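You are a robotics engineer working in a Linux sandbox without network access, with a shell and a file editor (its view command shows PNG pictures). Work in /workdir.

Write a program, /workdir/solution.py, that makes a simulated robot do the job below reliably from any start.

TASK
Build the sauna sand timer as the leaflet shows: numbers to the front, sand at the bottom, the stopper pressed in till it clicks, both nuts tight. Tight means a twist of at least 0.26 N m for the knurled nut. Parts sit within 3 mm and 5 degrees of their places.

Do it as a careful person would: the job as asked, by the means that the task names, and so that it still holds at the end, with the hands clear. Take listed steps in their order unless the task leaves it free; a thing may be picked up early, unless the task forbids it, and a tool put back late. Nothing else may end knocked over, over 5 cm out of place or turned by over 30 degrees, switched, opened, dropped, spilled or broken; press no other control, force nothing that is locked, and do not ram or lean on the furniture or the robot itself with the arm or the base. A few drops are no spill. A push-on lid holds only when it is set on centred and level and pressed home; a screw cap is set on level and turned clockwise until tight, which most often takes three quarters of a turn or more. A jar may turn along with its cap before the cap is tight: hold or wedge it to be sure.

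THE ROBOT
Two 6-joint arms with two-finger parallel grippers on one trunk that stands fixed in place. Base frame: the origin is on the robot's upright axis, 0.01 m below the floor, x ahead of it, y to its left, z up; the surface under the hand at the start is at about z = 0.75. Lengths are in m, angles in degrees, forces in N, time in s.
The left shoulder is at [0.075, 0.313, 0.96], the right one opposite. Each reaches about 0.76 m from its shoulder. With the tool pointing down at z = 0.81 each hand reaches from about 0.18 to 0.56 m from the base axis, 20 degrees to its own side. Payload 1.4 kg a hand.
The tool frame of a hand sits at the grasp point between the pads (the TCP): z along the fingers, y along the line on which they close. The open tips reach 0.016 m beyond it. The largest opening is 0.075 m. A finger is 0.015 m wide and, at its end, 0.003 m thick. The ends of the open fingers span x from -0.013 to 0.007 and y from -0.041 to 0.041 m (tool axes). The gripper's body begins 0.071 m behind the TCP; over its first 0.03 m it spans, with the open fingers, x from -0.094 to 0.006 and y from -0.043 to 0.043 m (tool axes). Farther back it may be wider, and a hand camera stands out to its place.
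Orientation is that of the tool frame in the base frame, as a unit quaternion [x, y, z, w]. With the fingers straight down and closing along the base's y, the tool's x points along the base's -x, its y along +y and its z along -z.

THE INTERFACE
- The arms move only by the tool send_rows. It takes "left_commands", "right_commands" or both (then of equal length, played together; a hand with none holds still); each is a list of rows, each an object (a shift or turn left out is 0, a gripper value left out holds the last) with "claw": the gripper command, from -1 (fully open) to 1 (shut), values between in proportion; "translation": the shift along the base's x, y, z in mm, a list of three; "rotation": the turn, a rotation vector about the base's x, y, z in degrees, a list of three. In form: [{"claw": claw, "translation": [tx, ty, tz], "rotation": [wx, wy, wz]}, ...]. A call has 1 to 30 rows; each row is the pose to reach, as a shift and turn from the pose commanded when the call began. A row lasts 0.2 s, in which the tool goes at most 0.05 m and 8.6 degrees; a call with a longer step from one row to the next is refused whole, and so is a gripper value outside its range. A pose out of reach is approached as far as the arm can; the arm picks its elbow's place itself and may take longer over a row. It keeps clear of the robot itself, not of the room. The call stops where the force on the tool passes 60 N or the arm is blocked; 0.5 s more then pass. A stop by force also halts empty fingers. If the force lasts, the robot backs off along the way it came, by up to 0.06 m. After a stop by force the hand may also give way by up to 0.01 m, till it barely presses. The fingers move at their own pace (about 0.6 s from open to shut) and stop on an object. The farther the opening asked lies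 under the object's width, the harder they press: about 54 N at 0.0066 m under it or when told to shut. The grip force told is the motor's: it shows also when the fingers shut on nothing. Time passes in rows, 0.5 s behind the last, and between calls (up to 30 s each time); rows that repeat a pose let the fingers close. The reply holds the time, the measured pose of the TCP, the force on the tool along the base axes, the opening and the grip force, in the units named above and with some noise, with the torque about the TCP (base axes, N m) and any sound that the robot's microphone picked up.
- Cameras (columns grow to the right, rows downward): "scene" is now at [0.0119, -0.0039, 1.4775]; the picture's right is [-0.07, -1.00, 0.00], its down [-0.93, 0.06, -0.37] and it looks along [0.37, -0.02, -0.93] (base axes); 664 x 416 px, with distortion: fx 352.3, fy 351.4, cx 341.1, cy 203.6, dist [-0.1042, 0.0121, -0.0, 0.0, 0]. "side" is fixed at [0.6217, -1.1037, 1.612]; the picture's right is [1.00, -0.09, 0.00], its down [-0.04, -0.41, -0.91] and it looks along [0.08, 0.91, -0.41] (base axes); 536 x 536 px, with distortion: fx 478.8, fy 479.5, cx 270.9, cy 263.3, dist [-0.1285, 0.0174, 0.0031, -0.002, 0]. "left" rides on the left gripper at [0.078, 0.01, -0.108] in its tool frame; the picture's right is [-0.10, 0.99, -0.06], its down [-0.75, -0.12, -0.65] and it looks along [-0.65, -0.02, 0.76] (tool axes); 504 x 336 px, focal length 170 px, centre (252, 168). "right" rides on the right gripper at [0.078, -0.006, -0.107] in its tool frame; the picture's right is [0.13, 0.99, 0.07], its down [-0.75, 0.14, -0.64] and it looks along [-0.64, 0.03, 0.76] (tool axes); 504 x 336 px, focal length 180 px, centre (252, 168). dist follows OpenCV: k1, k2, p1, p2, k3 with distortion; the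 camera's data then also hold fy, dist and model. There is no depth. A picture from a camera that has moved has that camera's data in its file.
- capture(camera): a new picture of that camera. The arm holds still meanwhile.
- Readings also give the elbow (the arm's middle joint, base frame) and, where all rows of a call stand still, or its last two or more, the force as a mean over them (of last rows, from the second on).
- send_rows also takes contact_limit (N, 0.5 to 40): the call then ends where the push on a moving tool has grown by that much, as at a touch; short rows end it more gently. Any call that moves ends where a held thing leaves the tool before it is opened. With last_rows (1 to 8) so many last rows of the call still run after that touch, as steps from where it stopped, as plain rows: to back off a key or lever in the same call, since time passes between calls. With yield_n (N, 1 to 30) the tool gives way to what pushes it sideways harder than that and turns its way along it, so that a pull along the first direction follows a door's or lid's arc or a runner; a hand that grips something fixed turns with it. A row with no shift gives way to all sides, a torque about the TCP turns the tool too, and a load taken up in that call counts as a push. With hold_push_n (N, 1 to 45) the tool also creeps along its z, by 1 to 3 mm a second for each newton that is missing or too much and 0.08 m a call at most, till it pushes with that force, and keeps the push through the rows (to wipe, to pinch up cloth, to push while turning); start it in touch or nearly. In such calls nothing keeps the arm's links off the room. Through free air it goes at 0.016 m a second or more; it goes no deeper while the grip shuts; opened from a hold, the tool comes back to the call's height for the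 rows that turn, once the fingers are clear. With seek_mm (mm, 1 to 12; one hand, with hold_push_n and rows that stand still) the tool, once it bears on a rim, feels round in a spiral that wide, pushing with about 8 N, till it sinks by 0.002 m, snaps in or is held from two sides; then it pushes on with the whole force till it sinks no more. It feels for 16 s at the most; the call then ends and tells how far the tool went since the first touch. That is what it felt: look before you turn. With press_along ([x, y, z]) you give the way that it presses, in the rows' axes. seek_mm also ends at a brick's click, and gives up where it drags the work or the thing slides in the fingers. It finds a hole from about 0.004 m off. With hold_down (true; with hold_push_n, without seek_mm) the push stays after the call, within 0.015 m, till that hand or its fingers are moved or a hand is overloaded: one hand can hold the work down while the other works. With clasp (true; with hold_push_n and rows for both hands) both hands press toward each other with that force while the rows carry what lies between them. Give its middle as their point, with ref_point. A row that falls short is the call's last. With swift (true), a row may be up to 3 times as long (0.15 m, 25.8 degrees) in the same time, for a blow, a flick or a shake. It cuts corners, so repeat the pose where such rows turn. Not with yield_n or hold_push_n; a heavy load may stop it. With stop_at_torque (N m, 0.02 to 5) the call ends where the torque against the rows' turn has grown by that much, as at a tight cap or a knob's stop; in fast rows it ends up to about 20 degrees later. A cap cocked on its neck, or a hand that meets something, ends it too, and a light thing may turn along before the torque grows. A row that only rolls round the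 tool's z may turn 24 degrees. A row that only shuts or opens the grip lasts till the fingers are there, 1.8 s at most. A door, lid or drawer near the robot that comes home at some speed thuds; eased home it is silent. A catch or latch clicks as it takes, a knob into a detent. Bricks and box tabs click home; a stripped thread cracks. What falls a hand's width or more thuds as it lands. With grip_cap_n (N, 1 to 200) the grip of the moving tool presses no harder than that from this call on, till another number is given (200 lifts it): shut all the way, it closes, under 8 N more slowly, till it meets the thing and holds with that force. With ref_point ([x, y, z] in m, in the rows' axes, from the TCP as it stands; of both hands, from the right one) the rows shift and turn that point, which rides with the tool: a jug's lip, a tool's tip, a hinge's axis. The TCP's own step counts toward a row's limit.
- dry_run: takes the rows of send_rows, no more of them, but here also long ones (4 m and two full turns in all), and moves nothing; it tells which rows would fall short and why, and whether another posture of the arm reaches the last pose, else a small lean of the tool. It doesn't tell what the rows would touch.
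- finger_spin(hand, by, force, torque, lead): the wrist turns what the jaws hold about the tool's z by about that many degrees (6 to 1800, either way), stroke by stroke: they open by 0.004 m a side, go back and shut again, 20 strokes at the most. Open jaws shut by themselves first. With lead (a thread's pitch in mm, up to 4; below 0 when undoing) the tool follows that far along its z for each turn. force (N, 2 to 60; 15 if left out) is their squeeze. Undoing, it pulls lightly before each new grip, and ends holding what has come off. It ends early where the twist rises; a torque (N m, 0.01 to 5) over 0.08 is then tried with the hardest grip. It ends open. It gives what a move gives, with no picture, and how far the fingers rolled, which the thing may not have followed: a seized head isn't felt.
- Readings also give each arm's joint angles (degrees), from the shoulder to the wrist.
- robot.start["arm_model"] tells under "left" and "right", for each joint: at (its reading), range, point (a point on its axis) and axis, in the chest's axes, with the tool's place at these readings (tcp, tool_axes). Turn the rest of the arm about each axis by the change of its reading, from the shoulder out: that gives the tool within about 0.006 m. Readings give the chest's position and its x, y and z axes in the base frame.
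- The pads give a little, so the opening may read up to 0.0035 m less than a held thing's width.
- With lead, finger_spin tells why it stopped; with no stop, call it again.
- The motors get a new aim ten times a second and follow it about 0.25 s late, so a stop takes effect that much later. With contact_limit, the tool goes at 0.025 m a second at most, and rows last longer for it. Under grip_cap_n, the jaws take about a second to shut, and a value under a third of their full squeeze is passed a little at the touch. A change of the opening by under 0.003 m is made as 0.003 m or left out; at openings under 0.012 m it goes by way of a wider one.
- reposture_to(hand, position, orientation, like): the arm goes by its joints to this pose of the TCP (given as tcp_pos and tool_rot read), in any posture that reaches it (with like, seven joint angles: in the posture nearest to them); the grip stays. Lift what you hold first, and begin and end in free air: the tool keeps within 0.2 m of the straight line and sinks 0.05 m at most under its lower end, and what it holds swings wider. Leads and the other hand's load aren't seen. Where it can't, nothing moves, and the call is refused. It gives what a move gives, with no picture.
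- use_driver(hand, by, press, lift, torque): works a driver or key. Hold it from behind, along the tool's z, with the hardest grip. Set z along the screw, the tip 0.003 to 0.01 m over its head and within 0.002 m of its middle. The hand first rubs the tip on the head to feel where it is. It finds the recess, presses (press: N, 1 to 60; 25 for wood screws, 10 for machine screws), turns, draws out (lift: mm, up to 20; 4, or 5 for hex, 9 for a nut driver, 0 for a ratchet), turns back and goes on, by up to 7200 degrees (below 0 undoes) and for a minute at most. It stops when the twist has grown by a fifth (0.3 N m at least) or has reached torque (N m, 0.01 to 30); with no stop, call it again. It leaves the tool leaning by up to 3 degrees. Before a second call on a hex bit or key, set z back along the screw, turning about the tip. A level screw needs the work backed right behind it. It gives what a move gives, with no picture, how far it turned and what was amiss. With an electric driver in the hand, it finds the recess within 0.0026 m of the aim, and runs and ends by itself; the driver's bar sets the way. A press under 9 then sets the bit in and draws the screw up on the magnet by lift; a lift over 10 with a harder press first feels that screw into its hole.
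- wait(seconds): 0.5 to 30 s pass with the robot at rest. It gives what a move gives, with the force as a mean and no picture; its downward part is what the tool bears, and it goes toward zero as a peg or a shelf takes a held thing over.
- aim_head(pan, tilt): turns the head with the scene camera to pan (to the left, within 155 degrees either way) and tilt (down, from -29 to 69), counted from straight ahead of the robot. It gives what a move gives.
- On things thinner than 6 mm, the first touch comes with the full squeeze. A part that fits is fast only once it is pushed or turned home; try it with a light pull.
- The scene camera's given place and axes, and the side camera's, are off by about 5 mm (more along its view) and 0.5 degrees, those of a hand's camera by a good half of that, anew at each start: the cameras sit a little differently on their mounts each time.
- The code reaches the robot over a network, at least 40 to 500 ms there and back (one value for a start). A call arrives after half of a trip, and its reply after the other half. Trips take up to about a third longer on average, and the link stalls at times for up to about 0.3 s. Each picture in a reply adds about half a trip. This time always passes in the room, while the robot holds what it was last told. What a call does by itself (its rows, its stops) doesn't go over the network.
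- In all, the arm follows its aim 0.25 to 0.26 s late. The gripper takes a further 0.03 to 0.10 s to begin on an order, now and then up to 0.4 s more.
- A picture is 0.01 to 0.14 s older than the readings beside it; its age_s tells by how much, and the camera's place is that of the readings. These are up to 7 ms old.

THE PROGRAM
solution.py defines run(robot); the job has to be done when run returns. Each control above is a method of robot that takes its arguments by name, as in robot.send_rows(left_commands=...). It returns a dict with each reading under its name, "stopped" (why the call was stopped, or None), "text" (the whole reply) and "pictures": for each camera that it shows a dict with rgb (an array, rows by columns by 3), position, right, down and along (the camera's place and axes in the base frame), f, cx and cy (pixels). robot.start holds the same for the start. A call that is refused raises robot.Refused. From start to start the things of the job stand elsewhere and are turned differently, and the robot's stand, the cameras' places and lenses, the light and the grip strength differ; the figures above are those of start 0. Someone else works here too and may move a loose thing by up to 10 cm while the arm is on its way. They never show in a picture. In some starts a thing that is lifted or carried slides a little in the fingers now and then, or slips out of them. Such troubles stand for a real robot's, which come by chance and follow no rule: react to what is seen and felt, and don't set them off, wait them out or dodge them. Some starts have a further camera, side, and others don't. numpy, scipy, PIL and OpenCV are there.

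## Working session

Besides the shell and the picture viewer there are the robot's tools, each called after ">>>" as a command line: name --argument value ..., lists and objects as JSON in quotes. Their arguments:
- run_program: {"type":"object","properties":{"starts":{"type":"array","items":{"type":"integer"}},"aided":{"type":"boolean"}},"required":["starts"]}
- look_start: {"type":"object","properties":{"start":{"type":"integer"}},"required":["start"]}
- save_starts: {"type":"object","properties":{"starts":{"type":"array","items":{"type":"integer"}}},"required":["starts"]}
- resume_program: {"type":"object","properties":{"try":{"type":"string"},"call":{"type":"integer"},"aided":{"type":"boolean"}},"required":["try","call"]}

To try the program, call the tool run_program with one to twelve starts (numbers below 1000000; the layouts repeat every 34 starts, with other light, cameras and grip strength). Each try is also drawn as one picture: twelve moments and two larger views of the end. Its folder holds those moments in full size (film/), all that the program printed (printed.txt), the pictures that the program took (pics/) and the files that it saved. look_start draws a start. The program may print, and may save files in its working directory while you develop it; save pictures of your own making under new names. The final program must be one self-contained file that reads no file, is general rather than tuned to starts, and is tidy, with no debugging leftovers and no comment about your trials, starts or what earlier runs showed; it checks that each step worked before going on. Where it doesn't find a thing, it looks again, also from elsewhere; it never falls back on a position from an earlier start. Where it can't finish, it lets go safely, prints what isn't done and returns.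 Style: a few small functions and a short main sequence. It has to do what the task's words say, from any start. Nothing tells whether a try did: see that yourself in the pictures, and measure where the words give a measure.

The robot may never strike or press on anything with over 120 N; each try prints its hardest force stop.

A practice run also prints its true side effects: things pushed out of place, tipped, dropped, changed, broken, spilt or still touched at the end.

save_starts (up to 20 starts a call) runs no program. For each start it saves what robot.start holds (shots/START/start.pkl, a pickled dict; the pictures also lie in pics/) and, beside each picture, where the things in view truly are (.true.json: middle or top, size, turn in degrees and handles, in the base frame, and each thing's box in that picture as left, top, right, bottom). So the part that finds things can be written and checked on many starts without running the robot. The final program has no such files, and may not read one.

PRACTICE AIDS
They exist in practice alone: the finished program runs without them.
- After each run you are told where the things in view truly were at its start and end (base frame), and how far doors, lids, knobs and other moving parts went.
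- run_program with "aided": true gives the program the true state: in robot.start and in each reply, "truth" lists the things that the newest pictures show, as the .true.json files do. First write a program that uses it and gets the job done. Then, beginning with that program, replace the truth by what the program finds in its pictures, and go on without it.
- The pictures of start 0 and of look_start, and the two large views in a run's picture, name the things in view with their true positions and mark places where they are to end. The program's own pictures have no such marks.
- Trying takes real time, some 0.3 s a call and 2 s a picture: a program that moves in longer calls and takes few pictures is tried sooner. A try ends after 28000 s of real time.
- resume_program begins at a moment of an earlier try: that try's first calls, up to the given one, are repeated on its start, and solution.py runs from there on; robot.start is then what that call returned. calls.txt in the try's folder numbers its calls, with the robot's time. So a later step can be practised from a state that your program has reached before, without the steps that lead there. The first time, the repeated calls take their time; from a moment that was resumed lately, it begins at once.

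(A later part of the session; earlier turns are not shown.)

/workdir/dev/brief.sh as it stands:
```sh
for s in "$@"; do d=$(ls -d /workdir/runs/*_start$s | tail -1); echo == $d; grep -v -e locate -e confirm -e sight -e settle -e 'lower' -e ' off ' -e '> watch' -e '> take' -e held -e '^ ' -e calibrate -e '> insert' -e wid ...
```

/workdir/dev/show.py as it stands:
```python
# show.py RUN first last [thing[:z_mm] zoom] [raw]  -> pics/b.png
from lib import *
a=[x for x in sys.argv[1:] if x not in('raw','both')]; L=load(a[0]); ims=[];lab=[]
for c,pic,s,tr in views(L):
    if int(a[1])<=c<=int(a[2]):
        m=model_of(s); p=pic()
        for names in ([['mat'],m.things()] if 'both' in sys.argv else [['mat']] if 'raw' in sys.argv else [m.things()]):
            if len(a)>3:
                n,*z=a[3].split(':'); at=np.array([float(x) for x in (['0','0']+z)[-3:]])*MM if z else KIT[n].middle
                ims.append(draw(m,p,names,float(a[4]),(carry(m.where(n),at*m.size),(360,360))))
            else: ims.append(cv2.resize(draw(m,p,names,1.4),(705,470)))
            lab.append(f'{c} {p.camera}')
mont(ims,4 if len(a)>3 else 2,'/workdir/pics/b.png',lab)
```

>>> run_program --starts '[28,1]' --aided true

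```text
start 28: the program ran to its end; ended at 1618 s after 658 calls; force stops 0; side effects: timer nut0 is still touched; picture: runs/040_start28/film.png
truly, at the start (base frame, m): minute scale middle [0.522, 0.269, 0.808], turned -91.0 degrees; sand glass middle [0.517, 0.164, 0.813], turned -154.0 degrees; spindle middle [0.4, 0.273, 0.804], turned -122.0 degrees; spindle middle [0.384, 0.189, 0.804], turned -145.0 degrees; timer crossbar middle [0.499, -0.237, 0.77], turned 105.0 degrees; timer washer middle [0.414, -0.243, 0.766], turned -67.0 degrees; timer washer middle [0.41, -0.308, 0.766], turned 87.0 degrees; rubber stopper middle [0.353, -0.109, 0.767], turned 134.0 degrees; knurled nut middle [0.34, -0.256, 0.764], turned -21.0 degrees; knurled nut middle [0.306, -0.313, 0.764], turned -179.0 degrees; timer base middle [0.455, -0.015, 0.826], turned -93.0 degrees; sand timer kit board middle [0.423, -0.014, 0.764], turned -93.0 degrees
truly, at the end (base frame, m): minute scale middle [0.47, -0.017, 0.814], turned -93.0 degrees; sand glass middle [0.452, -0.016, 0.819], turned -138.0 degrees; spindle middle [0.454, 0.038, 0.823], turned -153.0 degrees; spindle middle [0.449, -0.069, 0.823], turned -175.0 degrees; timer crossbar middle [0.451, -0.015, 0.877], turned -93.0 degrees; timer washer middle [0.454, 0.038, 0.886], turned -45.0 degrees; timer washer middle [0.449, -0.068, 0.886], turned 113.0 degrees; rubber stopper middle [0.451, -0.015, 0.887], turned 133.0 degrees; knurled nut middle [0.449, -0.069, 0.905], turned -40.0 degrees; knurled nut middle [0.454, 0.038, 0.897], turned -123.0 degrees; timer base middle [0.454, -0.015, 0.826], turned -93.0 degrees; sand timer kit board middle [0.423, -0.014, 0.764], turned -93.0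 degrees; timer leaflet middle [0.758, 0.007, 0.877], turned -95.0 degrees; sauna pail kit board middle [0.418, -0.013, 0.488], turned -93.0 degrees
Trying again: the right hand has no clear way.
.get('TROUBLES', 2): raise RuntimeError('cap')
                                                                                                             ^^^^^^^^^^^^^^^^^^^^^^^^^
RuntimeError: cap

start 1: the program ran to its end; ended at 577 s after 256 calls; force stops 0; side effects: none; picture: runs/040_start1/film.png
truly, at the start (base frame, m): minute scale middle [0.584, 0.251, 0.796], turned 95.0 degrees; sand glass middle [0.593, 0.144, 0.801], turned -163.0 degrees; spindle middle [0.456, 0.214, 0.791], turned 103.0 degrees; spindle middle [0.471, 0.124, 0.791], turned -25.0 degrees; timer crossbar middle [0.635, -0.281, 0.757], turned -85.0 degrees; timer washer middle [0.542, -0.286, 0.752], turned -71.0 degrees; timer washer middle [0.548, -0.353, 0.752], turned 90.0 degrees; rubber stopper middle [0.485, -0.227, 0.753], turned -138.0 degrees; knurled nut middle [0.458, -0.275, 0.751], turned 154.0 degrees; knurled nut middle [0.459, -0.386, 0.751], turned 35.0 degrees
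truly, at the end (base frame, m): minute scale middle [0.577, -0.045, 0.802], turned -85.0 degrees; sand glass middle [0.551, -0.047, 0.807], turned 167.0 degrees; spindle middle [0.545, 0.008, 0.811], turned 88.0 degrees; spindle middle [0.554, -0.102, 0.811], turned -54.0 degrees; timer crossbar middle [0.635, -0.281, 0.757], turned -85.0 degrees; timer washer middle [0.542, -0.286, 0.752], turned -71.0 degrees; timer washer middle [0.548, -0.353, 0.752], turned 90.0 degrees; rubber stopper middle [0.486, -0.227, 0.753], turned -138.0 degrees; knurled nut middle [0.458, -0.275, 0.751], turned 154.0 degrees; knurled nut middle [0.459, -0.386, 0.751], turned 35.0 degrees; timer base middle [0.553, -0.047, 0.814], turned -85.0 degrees; sand timer kit board middle [0.521, -0.05, 0.751], turned -85.0 degrees
Trying again: no hand can take the crossbar to its place.
Trying again: no hand can take the crossbar to its place.
Trying again: no hand can take the crossbar to its place.
.get('TROUBLES', 2): raise RuntimeError('cap')
                                                                                                             ^^^^^^^^^^^^^^^^^^^^^^^^^
RuntimeError: cap
```

```bash
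cd /workdir; sh dev/brief.sh 28 1 | cut -c1-130
```

```text
== /workdir/runs/040_start28
[0] > survey
[16] > mount scale 0.5 min
[20] > read_scale
[23] SHIFTED scale (-0.7 3.0 0.1) (-3.3 1.1 -8.5)
[23] marks 1.0 0.15
[23] grip scale left 0.62 0.62 47.81 42.0
[36] spin 0.95
[38] view 3.67
[43] SHIFTED scale (-7.4 -0.5 8.4) (2.6 -5.1 1.6)
[48] tap (0.0 0.0 0.0) (1.1 -0.0 0.7) (0.2 -0.2 -0.2) (0.7 0.6 1.3)
[55] TRUE scale [0.472, -0.016, 0.814] 2
[56] placed True (0.6 19.9 7.9) (-0.4 -1.6) base (-0.1 31.9 0.0)
[56] > mount glass 2.2 min
[61] grip glass left 0.96 0.96 24.9 50.0
[73] spin 0.96
[75] view 2.84
[85] tap (0.0 0.0 0.0) (0.6 0.1 0.0) (-0.2 -0.2 0.1) (0.2 1.2 0.3)
[92] placed True (-0.1 -3.9 8.6) (0.6 0.8) base (-0.1 31.9 0.0)
[92] > mount spindle 1 3.8 min
[97] grip spindle 1 right 0.99 0.99 20.11 50.0
[110] spin 0.99
[111] view 2.91
[121] tap (0.0 0.0 0.0) (-0.0 0.0 0.1) (-0.1 0.1 0.2) (0.1 -0.7 1.1)
[131] placed True (56.1 -2.6 20.0) (-0.1 0.2) base (-0.1 31.9 0.0)
[131] > mount spindle 2 5.6 min
[136] grip spindle 2 left 1.0 1.0 20.08 50.0
[148] spin 1.0
[149] view 3.68
[159] tap (0.0 0.0 0.0) (-0.3 0.7 -0.6) (0.1 0.1 -0.2) (0.2 -0.2 -0.1)
[170] placed True (-55.5 -2.4 20.4) (0.2 -0.2) base (-0.1 31.9 0.0)
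[170] > mount crossbar 7.4 min
[175] grip crossbar right 0.81 0.81 42.06 54.0
[188] spin 0.95
[191] view 1.48
[201] tap (0.0 0.0 0.0) (-0.0 -0.5 -0.8) (-0.2 -0.0 0.0) (0.3 -0.4 -0.5)
[209] placed True (-0.3 -2.5 120.8) (0.1 0.1) base (-0.2 31.7 0.0)
[209] > mount stopper 9.5 min
[214] grip stopper right 1.0 1.0 32.46 66.0
[227] spin 1.0
[228] view 3.28
[239] tap (0.0 0.0 0.0) (0.6 -0.2 0.0) (-0.1 -0.3 0.1) (0.0 0.0 0.7)
[245] placed True (-0.9 -2.2 127.6) (-0.6 0.1) base (-0.1 31.6 0.0)
[245] > press_stopper
[251] right (37.2 43.0 59.3 57.7 90.8 -4.6) (0.1 3.4 2.1 1.5 -0.0 0.0)
[252]  press 3 (-1.8 -1.5 4.9) (-0.2 1.2 2.5)
[253]  press 6 (-0.2 0.0 7.5) (-0.4 1.4 1.9)
[254]  press 9 (-1.8 -1.9 9.7) (-0.4 1.6 1.3)
[255]  press 12 (1.2 -0.6 15.2) (-0.5 1.4 0.8)
[256]  press 15 (0.1 -0.3 17.9) (-0.8 1.3 0.1)
[257]  press 18 (-1.5 -1.4 18.4) (-0.9 1.5 -0.6)
[258] TEXT ['heard: snap']
[258]  press 21 (-1.9 -2.0 21.8) (-1.8 1.1 -2.1)
[258] pressed 21 True
[260] > mount washer 1 12.2 min
[264] grip washer 1 right 0.96 0.96 22.92 60.0
[276] spin 1.0
[278] view 1.63
[290] tap (0.0 0.0 0.0) (2.1 1.7 4.2) (0.5 -0.5 0.1) (-0.8 -0.6 3.3)
[291] tap (-0.4 0.4 0.0) (2.1 2.5 4.6) (0.7 -0.7 0.1) (1.2 0.9 3.3)
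[292] tap (0.1 -0.8 0.0) (0.6 -0.7 4.1) (0.5 -0.4 -0.1) (-0.9 -0.3 3.1)
[293] tap (0.6 0.8 0.0) (2.1 1.4 4.7) (0.6 -0.6 0.1) (0.2 -0.9 1.5)
[294] tap (-1.1 -0.2 0.0) (-1.0 -0.9 -1.8) (0.2 -0.1 -0.2) (0.3 -0.6 1.0)
[296] STUCK (-0.8 -0.6 2.5) (-0.4 -0.7 5.1)
[297] tap (1.0 -0.7 0.0) (4.0 2.0 4.8) (1.0 -0.9 0.1) (1.2 0.6 3.2)
[307] tap (-0.0 0.0 0.0) (-0.2 -0.9 3.8) (-0.1 -0.1 -0.2) (-0.5 -1.4 4.2)
[308] tap (-0.3 -0.5 0.0) (2.6 1.7 4.2) (0.5 -0.7 0.1) (1.2 1.4 3.4)
[309] tap (0.7 0.3 0.0) (2.3 1.2 4.1) (0.4 -0.6 -0.1) (0.5 0.3 1.6)
[310] tap (-0.9 0.4 0.0) (1.3 2.2 4.0) (0.3 -0.5 0.0) (0.0 -0.7 2.3)
[311] tap (0.5 -1.0 0.0) (0.3 -0.8 4.0) (-0.1 -0.3 -0.2) (-0.8 -1.1 3.7)
[312] tap (0.4 1.2 0.0) (1.5 2.6 4.3) (0.5 -0.4 0.1) (0.2 0.1 2.2)
[321] tap (-0.0 -0.0 0.0) (1.6 1.4 4.3) (0.1 -0.4 0.0) (0.3 1.3 0.5)
[322] tap (0.7 -0.2 0.0) (2.5 2.1 4.2) (0.2 -0.4 -0.0) (0.6 -1.2 1.4)
[323] tap (-0.6 0.8 0.0) (1.5 2.7 4.5) (0.2 -0.6 0.1) (-0.6 0.2 1.9)
[324] tap (-0.2 -1.2 0.0) (2.3 0.5 4.3) (0.2 -0.6 0.0) (0.1 -0.1 0.7)
[325] tap (1.1 0.9 0.0) (2.8 2.2 4.1) (0.3 -0.7 0.1) (1.2 -0.1 1.8)
[326] tap (-1.6 0.1 0.0) (0.8 2.1 4.3) (0.1 -0.5 0.0) (0.2 -0.4 1.8)
[336] tap (0.0 -0.0 0.0) (1.9 2.7 4.3) (0.6 -0.7 0.2) (0.6 2.0 2.7)
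[337] tap (-0.0 0.8 0.0) (2.7 4.3 4.1) (0.8 -1.0 -0.0) (-1.2 0.3 1.8)
[338] tap (-0.8 -0.9 0.0) (-0.3 -0.3 3.3) (-0.1 -0.2 0.0) (-0.8 -1.0 2.6)
[339] tap (1.5 0.2 0.0) (3.6 2.1 3.9) (0.6 -0.9 0.0) (0.7 0.3 1.5)
[340] tap (-1.4 1.0 0.0) (0.7 2.9 4.1) (0.6 -0.6 0.0) (0.0 0.5 2.8)
[341] tap (0.4 -1.9 0.0) (-0.2 -0.9 3.2) (0.3 -0.2 0.1) (-1.3 -1.1 1.8)
[350] tap (0.0 0.0 0.0) (0.8 0.6 3.9) (0.4 -0.5 0.1) (0.9 -0.6 3.5)
[351] tap (-1.0 -0.3 0.0) (0.1 0.0 3.5) (0.2 0.0 -0.2) (-0.4 -0.7 2.9)
[352] tap (1.3 -0.6 0.0) (3.1 0.7 3.9) (0.6 -0.4 -0.0) (-0.2 0.7 2.1)
[353] tap (-0.7 1.6 0.0) (-0.4 2.7 4.0) (0.4 -0.4 0.0) (0.0 0.4 0.4)
[354] tap (-0.7 -1.9 0.0) (-0.4 -1.1 0.0) (0.0 -0.0 -0.0) (0.0 0.0 1.3)
[357] STUCK (-0.0 -0.6 1.9) (0.5 -0.4 4.2)
[362] placed True (-55.5 -3.1 135.5) (1.1 -0.4) base (-0.4 31.7 0.0)
[362] > mount washer 2 18.4 min
[367] grip washer 2 right 1.0 1.0 22.93 66.0
[378] spin 1.0
[379] view 1.63
[390] tap (0.0 0.0 0.0) (0.3 -0.4 0.7) (0.1 -0.2 0.2) (0.5 -0.4 -0.1)
[396] placed True (56.4 -3.1 134.2) (0.4 -0.6) base (0.0 31.6 0.0)
[396] > mount nut 1 19.9 min
[401] grip nut 1 right 0.93 0.93 24.84 60.0
[414] spin 0.97
[414] ! insert nut 1 the right hand has no clear way
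[414] > back_off
[415] spin 0.97
[416] view 1.77
[427] tap (0.0 0.0 0.0) (-0.2 0.3 2.8) (0.0 -0.2 -0.1) (-1.1 0.5 4.2)
[428] turned (-0.9 0.1 9.0) (0.8 -0.3 1.7)
[429] pull 0.04 (-1.7 -3.2 -3.9)
[430] pull 0.36 (-1.2 -1.5 -4.3)
[435] TRUE scale [0.47, -0.015, 0.814] 5
[436] placed True (-56.1 -3.1 146.8) (0.3 0.2) base (-0.1 31.3 0.0)
[436] > tighten nut 1 22.2 min
[436] stroke left 150 66.0
[443]  nut True (-56.1 -3.0 146.8)
[448]  turned 0.07 (0.3 0.1 -1.1) (-0.0 0.7 0.3)
[455]  turned 0.06 (-0.5 -0.1 -2.2) (-0.8 -0.3 -0.0)
[460]  nut True (-56.1 -3.0 145.8)
[465]  turned 0.07 (-3.3 2.7 -2.4) (-0.5 0.1 0.3)
[473]  turned 0.07 (-2.0 2.6 -1.6) (-0.6 0.1 -0.1)
[478]  nut True (-56.1 -2.9 144.8)
[482]  turned 0.08 (-3.9 1.2 -1.8) (-0.8 -0.5 0.1)
[489]  turned 0.02 (-1.0 0.3 -0.7) (-1.2 -0.4 0.1)
[494]  nut True (-56.1 -2.9 143.9)
[498]  turned 0.08 (-0.6 0.0 -1.3) (-1.3 -1.2 -0.2)
[505]  turned 0.1 (-2.8 1.1 -2.3) (-0.7 -0.3 -0.1)
[510]  nut True (-56.1 -2.9 142.7)
[514]  turned 0.04 (-0.6 0.0 -0.4) (-0.6 -0.1 0.2)
[522]  turned 0.06 (-2.6 1.1 -2.5) (-0.7 -0.2 -0.7)
[527]  nut True (-56.1 -2.8 141.7)
[533]  turned 0.03 (0.0 0.7 -3.1) (-0.8 -1.1 -0.0)
[540]  turned 0.03 (-1.6 1.4 -1.7) (-0.6 -0.3 0.0)
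[545]  nut True (-56.1 -2.8 140.8)
[549]  turned 0.03 (-0.1 0.8 -2.2) (-0.0 -0.5 0.5)
[556]  turned 0.06 (-0.5 0.2 -0.9) (-0.7 -0.0 -0.3)
[561]  nut True (-56.1 -2.8 139.6)
[568]  turned 0.02 (-1.3 0.7 0.9) (-1.0 0.7 -0.1)
[576]  turned 0.03 (-1.7 0.5 -1.8) (-1.7 -0.9 -0.4)
[581]  nut True (-56.2 -2.8 138.7)
[585] TEXT ['stopped in row 3 (left hand): the torque grew by the amount asked; the commanded pose is now the measured one']
[587]  wind 0.16 0.06 (-1.1 0.4 -0.7)
[588]  wind 0.31 0.06 (-2.9 -0.4 -0.2)
[589]  wind 0.42 0.06 (-2.8 0.0 -3.5)
[590]  wind 0.39 0.06 (-1.3 -0.1 -1.3)
[591]  wind 0.56 0.06 (-3.0 -0.3 -2.3)
[591] wound 16 True 0.56 0.06 138.73
[594] > mount nut 2 34.3 min
[598] TRUE scale [0.47, -0.016, 0.814] 5
[598] grip nut 2 right 1.0 1.0 24.85 66.0
[610] spin 1.0
[612] view 1.76
[618] TRUE scale [0.47, -0.017, 0.814] 4
[625] tap (0.0 0.0 0.0) (0.5 0.4 2.3) (0.1 -0.2 0.0) (0.7 -0.5 2.7)
[626] turned (0.0 1.2 8.1) (-1.0 -0.2 3.9)
[627] pull 0.79 (-1.5 -0.7 -4.8)
[633] placed True (55.9 -2.4 147.0) (-0.1 0.2) base (0.8 31.2 0.0)
[633] > tighten nut 2 36.6 min
[633] stroke right 168 82.0
[639]  nut True (55.9 -2.3 146.8)
[643] TEXT ['stopped in row 5 (right hand): the torque grew by the amount asked; the commanded pose is now the measured one']
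[645]  wind 0.02 0.06 (0.0 0.1 -0.8)
[646]  wind 0.03 0.06 (-1.3 -1.6 -2.1)
[647]  wind 0.03 0.06 (0.2 -0.7 -1.3)
[648]  wind 0.01 0.06 (-1.0 -1.0 -2.7)
[649]  wind 0.07 0.06 (-0.6 -1.3 -0.7)
[650]  wind 0.03 0.06 (-1.1 -1.3 -2.3)
[651]  wind 0.03 0.06 (-1.0 -1.0 -1.8)
[652]  wind 0.03 0.06 (-0.8 -0.4 -0.9)
[653]  wind 0.03 0.06 (-0.9 -2.2 -1.7)
[654]  wind 0.03 0.06 (-0.7 -1.6 -2.4)
[655]  wind 0.05 0.06 (-1.4 -1.2 -2.2)
[656]  wind 0.03 0.06 (-2.0 -1.1 -1.8)
[657]  wind 0.05 0.06 (0.1 -1.0 -0.7)
[658]  wind 0.04 0.06 (-2.1 -2.1 -1.6)
[658] Traceback (most recent call last):
<run_path>.Trouble: stopped in row 5 (right hand): the torque grew by the amount asked; the commanded pose is now the measured one
During handling of the above exception, another exception occurred:
Traceback (most recent call last):
RuntimeError: cap
[658] cpu 88
== /workdir/runs/040_start1
[0] > survey
[16] > mount scale 0.5 min
[20] > read_scale
[23] marks 1.0 0.01
[23] grip scale left 0.28 0.0 48.22 50.0
[35] spin 0.0
[35] > set_down scale
[35] spot (-239.8 -38.9 0.2) 90.0 (-0.1 -0.0 1.0)
[47] rests (-239.1 -37.9 0.1) (-7.1 0.2)
[51] > read_scale
[55] marks -1.0 0.03
[55] grip scale right 0.77 0.77 48.59 10.0
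[62] SHIFTED scale (-3.0 -1.3 -0.3) (-0.1 -0.0 -3.8)
[74] spin 0.95
[76] view 2.85
[87] tap (0.0 0.0 0.0) (1.7 0.6 3.2) (0.7 -0.7 0.0) (-0.8 -1.1 0.8)
[88] tap (-0.4 0.4 0.0) (0.9 2.0 3.3) (0.7 -0.5 -0.1) (-1.0 -0.5 0.3)
[89] tap (0.1 -0.8 0.0) (1.1 0.3 3.1) (0.5 -0.4 0.0) (-1.7 -1.3 1.9)
[90] tap (0.6 0.8 0.0) (2.1 1.7 3.2) (0.6 -0.5 0.1) (-0.8 -0.3 2.2)
[91] tap (-1.1 -0.2 0.0) (1.3 0.4 3.4) (0.6 -0.5 0.1) (-0.9 0.2 0.5)
[92] tap (1.0 -0.7 0.0) (2.4 1.3 3.3) (0.7 -0.5 -0.2) (0.1 -0.6 2.0)
[101] tap (-0.0 0.0 0.0) (0.0 -0.9 1.2) (-0.1 -0.3 -0.3) (-2.0 -1.6 2.0)
[102] STUCK (1.0 -0.5 9.7) (-2.6 -1.3 2.8)
[103] tap (-0.3 -0.5 0.0) (-0.7 0.2 -0.5) (0.3 -0.2 -0.2) (0.0 -0.6 0.9)
[110] TRUE scale [0.577, -0.045, 0.802] 6
[111] SHIFTED scale (-0.4 1.0 2.2) (-5.3 -1.1 1.7)
[111] placed True (0.7 21.1 7.2) (-0.4 5.6) base (-0.8 34.9 0.0)
[111] > mount glass 5.0 min
[117] grip glass left 0.94 0.94 25.4 42.0
[131] spin 0.99
[133] view 3.69
[146] tap (0.0 0.0 0.0) (0.7 -0.3 1.7) (0.1 -0.2 -0.1) (-0.5 -0.5 -1.8)
[154] placed True (0.3 -2.4 8.0) (-0.3 -0.5) base (-0.9 34.3 0.0)
[154] > mount spindle 1 7.1 min
[160] grip spindle 1 right 1.0 1.0 20.54 50.0
[174] spin 1.0
[176] view 3.7
[187] tap (0.0 0.0 0.0) (1.3 0.0 0.6) (0.3 -0.2 0.1) (0.7 0.3 0.8)
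[197] placed True (55.7 -2.9 19.4) (-0.1 0.3) base (-0.7 33.4 0.0)
[197] > mount spindle 2 8.9 min
[203] grip spindle 2 left 0.96 0.96 20.54 42.0
[215] spin 0.99
[216] view 3.69
[226] tap (0.0 0.0 0.0) (3.6 -0.5 3.4) (-0.3 -0.6 0.0) (0.5 -0.7 0.9)
[227] tap (-0.4 0.4 0.0) (2.6 -0.7 2.7) (-0.2 -0.6 -0.1) (-0.6 -0.7 0.9)
[228] tap (0.1 -0.8 0.0) (0.9 0.0 0.3) (0.0 -0.3 -0.1) (1.1 -0.6 1.6)
[238] placed True (-56.3 -3.3 20.2) (0.2 -0.1) base (-0.3 32.9 0.0)
[238] > mount crossbar 11.0 min
[243] ! take crossbar no hand can take the crossbar to its place
[243] > back_off
[245] > search_for crossbar
[248] ! take crossbar no hand can take the crossbar to its place
[248] > back_off
[253] > search_for crossbar
[256] ! take crossbar no hand can take the crossbar to its place
[256] > back_off
[256] Traceback (most recent call last):
<run_path>.Trouble: no hand can take the crossbar to its place
During handling of the above exception, another exception occurred:
Traceback (most recent call last):
RuntimeError: cap
[256] cpu 68
```

```bash
cd /workdir; sed -n '/> take scale/,/> mount glass/p' runs/040_start28/log.txt | grep -v confirm | cut -c1-140; sed -n '/^\[76\]/,/> mount glass/p' runs/040_start1/log.txt | grep -v -e confirm -e tap | cut -c1-140;  sed -n '/> take washer 1/,/^\[30[7]\]/p' runs/040_start28/log.txt | grep -v -e confirm -e tap | cut -c1-140; cd dev; python show.py 040_start28 282 289 "washer 1" 7 both
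```

```text
[23] > take scale
[23] grip scale left 0.62 0.62 47.81 42.0
[27] sight scale 0.7 0.7 47.48 49.06
[28]    settle (-0.9 -0.2 0.8) (0.1 0.0 0.1) (-0.1 0.2 -0.1 -0.2 -0.2 -0.1)
[30] sight scale 0.7 0.72 42.94 44.17
[32]    settle (0.6 0.4 -0.9) (-0.0 -0.2 0.2) (-0.1 0.1 -0.2 0.1 -0.3 -0.2)
[33] width 47.81 47.3 32.3
[36] sight scale 0.55 0.7 44.65 52.33
[36] held (2.5 -0.9 -4.6) (1.6 2.8 0.7) at (-286.2 21.0 23.6)
[36] spin 0.95
[36] > insert scale
[38] view 3.67
[40]    settle (-0.7 -0.4 0.1) (-0.2 0.1 -0.0) (0.0 0.1 -0.2 0.1 0.2 -0.1)
[43] sight scale 0.29 0.62 42.91 80.78
[43] SHIFTED scale (-7.4 -0.5 8.4) (2.6 -5.1 1.6)
[43] held (-3.5 -0.6 2.4) (2.7 -2.0 1.6) at (0.2 6.0 18.8)
[44]    settle (0.5 0.4 1.5) (0.0 0.0 0.3) (0.0 0.1 0.1 -0.3 0.1 -0.3)
[47] sight scale 0.55 0.57 73.38 74.58
[47] held (-4.0 -0.4 2.7) (1.8 -2.6 1.1) at (-0.3 0.1 15.7)
[48] tap (0.0 0.0 0.0) (1.1 -0.0 0.7) (0.2 -0.2 -0.2) (0.7 0.6 1.3)
[48]    lower (-1.1 0.0 -9.2) 9.47 (0.7 0.6 1.3)
[49]    lower (-1.0 0.2 -4.7) 8.87 (0.5 -0.5 0.9)
[50]    lower (-1.3 0.4 -1.2) 9.97 (-1.1 -0.4 3.4)
[55] TRUE scale [0.472, -0.016, 0.814] 2
[56] sight scale 0.58 0.58 72.91 71.99
[56] placed True (0.6 19.9 7.9) (-0.4 -1.6) base (-0.1 31.9 0.0)
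[56] > mount glass 2.2 min
[76] view 2.85
[79]    settle (-0.8 0.3 1.2) (-0.2 0.3 -0.1) (-0.1 0.3 0.2 -0.9 -0.2 -0.0)
[82] sight scale 0.69 0.66 89.26 85.52
[82] held (0.5 -0.3 -2.8) (-1.7 0.7 -0.2) at (1.8 -3.9 21.9)
[83]    settle (1.0 -1.2 -0.6) (-0.2 -0.3 -0.1) (-0.1 0.2 0.2 -0.5 -0.2 0.2)
[86] sight scale 0.74 0.76 94.7 96.48
[86] held (0.5 -0.4 -3.1) (-1.1 1.0 -0.2) at (0.8 0.3 14.2)
[93]    settle (1.0 0.8 0.3) (0.3 -0.2 0.1) (-0.0 0.1 0.2 -0.2 -0.1 0.2)
[96] sight scale 0.72 0.75 93.3 96.47
[96] held (0.1 -0.1 -1.7) (-1.2 0.3 -0.1) at (-0.8 2.7 21.2)
[97]    settle (-0.5 -0.3 0.1) (0.0 0.3 0.1) (0.0 0.2 0.2 -0.6 0.1 0.0)
[100] sight scale 0.73 0.73 93.1 93.25
[100] held (0.3 -0.2 -1.7) (-1.2 0.3 -0.1) at (0.5 -0.6 14.9)
[101]    lower (-0.0 0.9 -9.9) 2.36 (-2.0 -1.6 2.0)
[102] STUCK (1.0 -0.5 9.7) (-2.6 -1.3 2.8)
[103]    lower (0.7 -0.2 -8.2) 0.63 (0.0 -0.6 0.9)
[104]    lower (0.7 -0.2 -3.9) 0.24 (-0.1 -0.8 0.1)
[105]    lower (0.4 -0.3 -0.7) 0.83 (-0.6 -1.3 1.6)
[110] TRUE scale [0.577, -0.045, 0.802] 6
[111] sight scale 0.6 0.71 56.66 68.27
[111] SHIFTED scale (-0.4 1.0 2.2) (-5.3 -1.1 1.7)
[111] placed True (0.7 21.1 7.2) (-0.4 5.6) base (-0.8 34.9 0.0)
[111] > mount glass 5.0 min
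[264] > take washer 1
[264] grip washer 1 right 0.96 0.96 22.92 60.0
[268] sight washer 1 0.74 0.75 25.96 26.42
[269]    settle (-1.1 -0.1 -1.3) (0.1 0.1 0.2) (0.0 -0.1 -0.3 0.3 0.2 0.2)
[271] sight washer 1 0.66 0.65 23.1 23.05
[272]    settle (-0.0 1.1 -0.0) (-0.0 -0.1 -0.0) (-0.1 -0.1 -0.3 0.4 0.1 0.0)
[273] width 22.92 21.5 16.5
[276] sight washer 1 0.48 0.52 16.27 17.53
[276] held (0.2 0.5 0.3) (-0.0 0.6 -0.0) at (283.3 -30.4 -87.8)
[276] spin 1.0
[276] > insert washer 1
[278] view 1.63
[280]    settle (-0.7 0.4 -1.1) (0.0 -0.0 0.2) (-0.1 0.1 -0.3 0.3 0.0 0.1)
[283] sight washer 1 0.45 0.26 18.37 9.09
[283] held (-0.2 0.5 1.0) (-0.3 0.2 0.2) at (-0.4 -0.2 18.6)
[284]    settle (1.1 0.4 2.3) (0.0 -0.1 -0.2) (-0.1 -0.0 0.1 -0.0 -0.1 0.0)
[285]    settle (-0.6 -0.6 -2.4) (-0.2 0.3 -0.1) (-0.1 -0.2 0.1 -0.1 -0.0 -0.0)
[286]    settle (-0.2 0.5 0.9) (-0.1 0.1 -0.0) (-0.1 -0.2 0.4 -0.3 -0.1 -0.1)
[289] sight washer 1 0.46 0.34 18.41 8.38
[289] held (0.9 0.3 -0.8) (-0.3 0.5 0.1) at (1.1 -1.6 16.6)
[294]    lower (1.0 0.9 -3.0) 6.24 (0.3 -0.6 1.0)
[295]    lower (0.8 0.7 -2.7) 8.92 (0.0 -0.7 2.2)
[296] STUCK (-0.8 -0.6 2.5) (-0.4 -0.7 5.1)
[298]    settle (-0.3 -0.3 -2.5) (0.1 0.1 0.1) (-0.1 -0.2 -0.1 0.1 0.0 -0.1)
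[301] sight washer 1 0.4 0.09 15.83 2.38
[301] held (0.4 0.3 -0.2) (-0.3 0.9 0.1) at (0.3 -0.0 17.3)
[302]    settle (1.3 0.3 1.9) (0.2 -0.2 -0.0) (-0.0 -0.2 0.1 0.0 0.1 -0.0)
[303]    settle (-0.1 -0.2 0.8) (0.1 0.0 0.1) (0.0 -0.1 0.1 -0.0 0.1 0.0)
[306] sight washer 1 0.45 0.28 17.89 9.63
[306] held (1.0 0.4 -1.0) (-0.2 1.2 0.1) at (0.7 -0.7 16.2)
```

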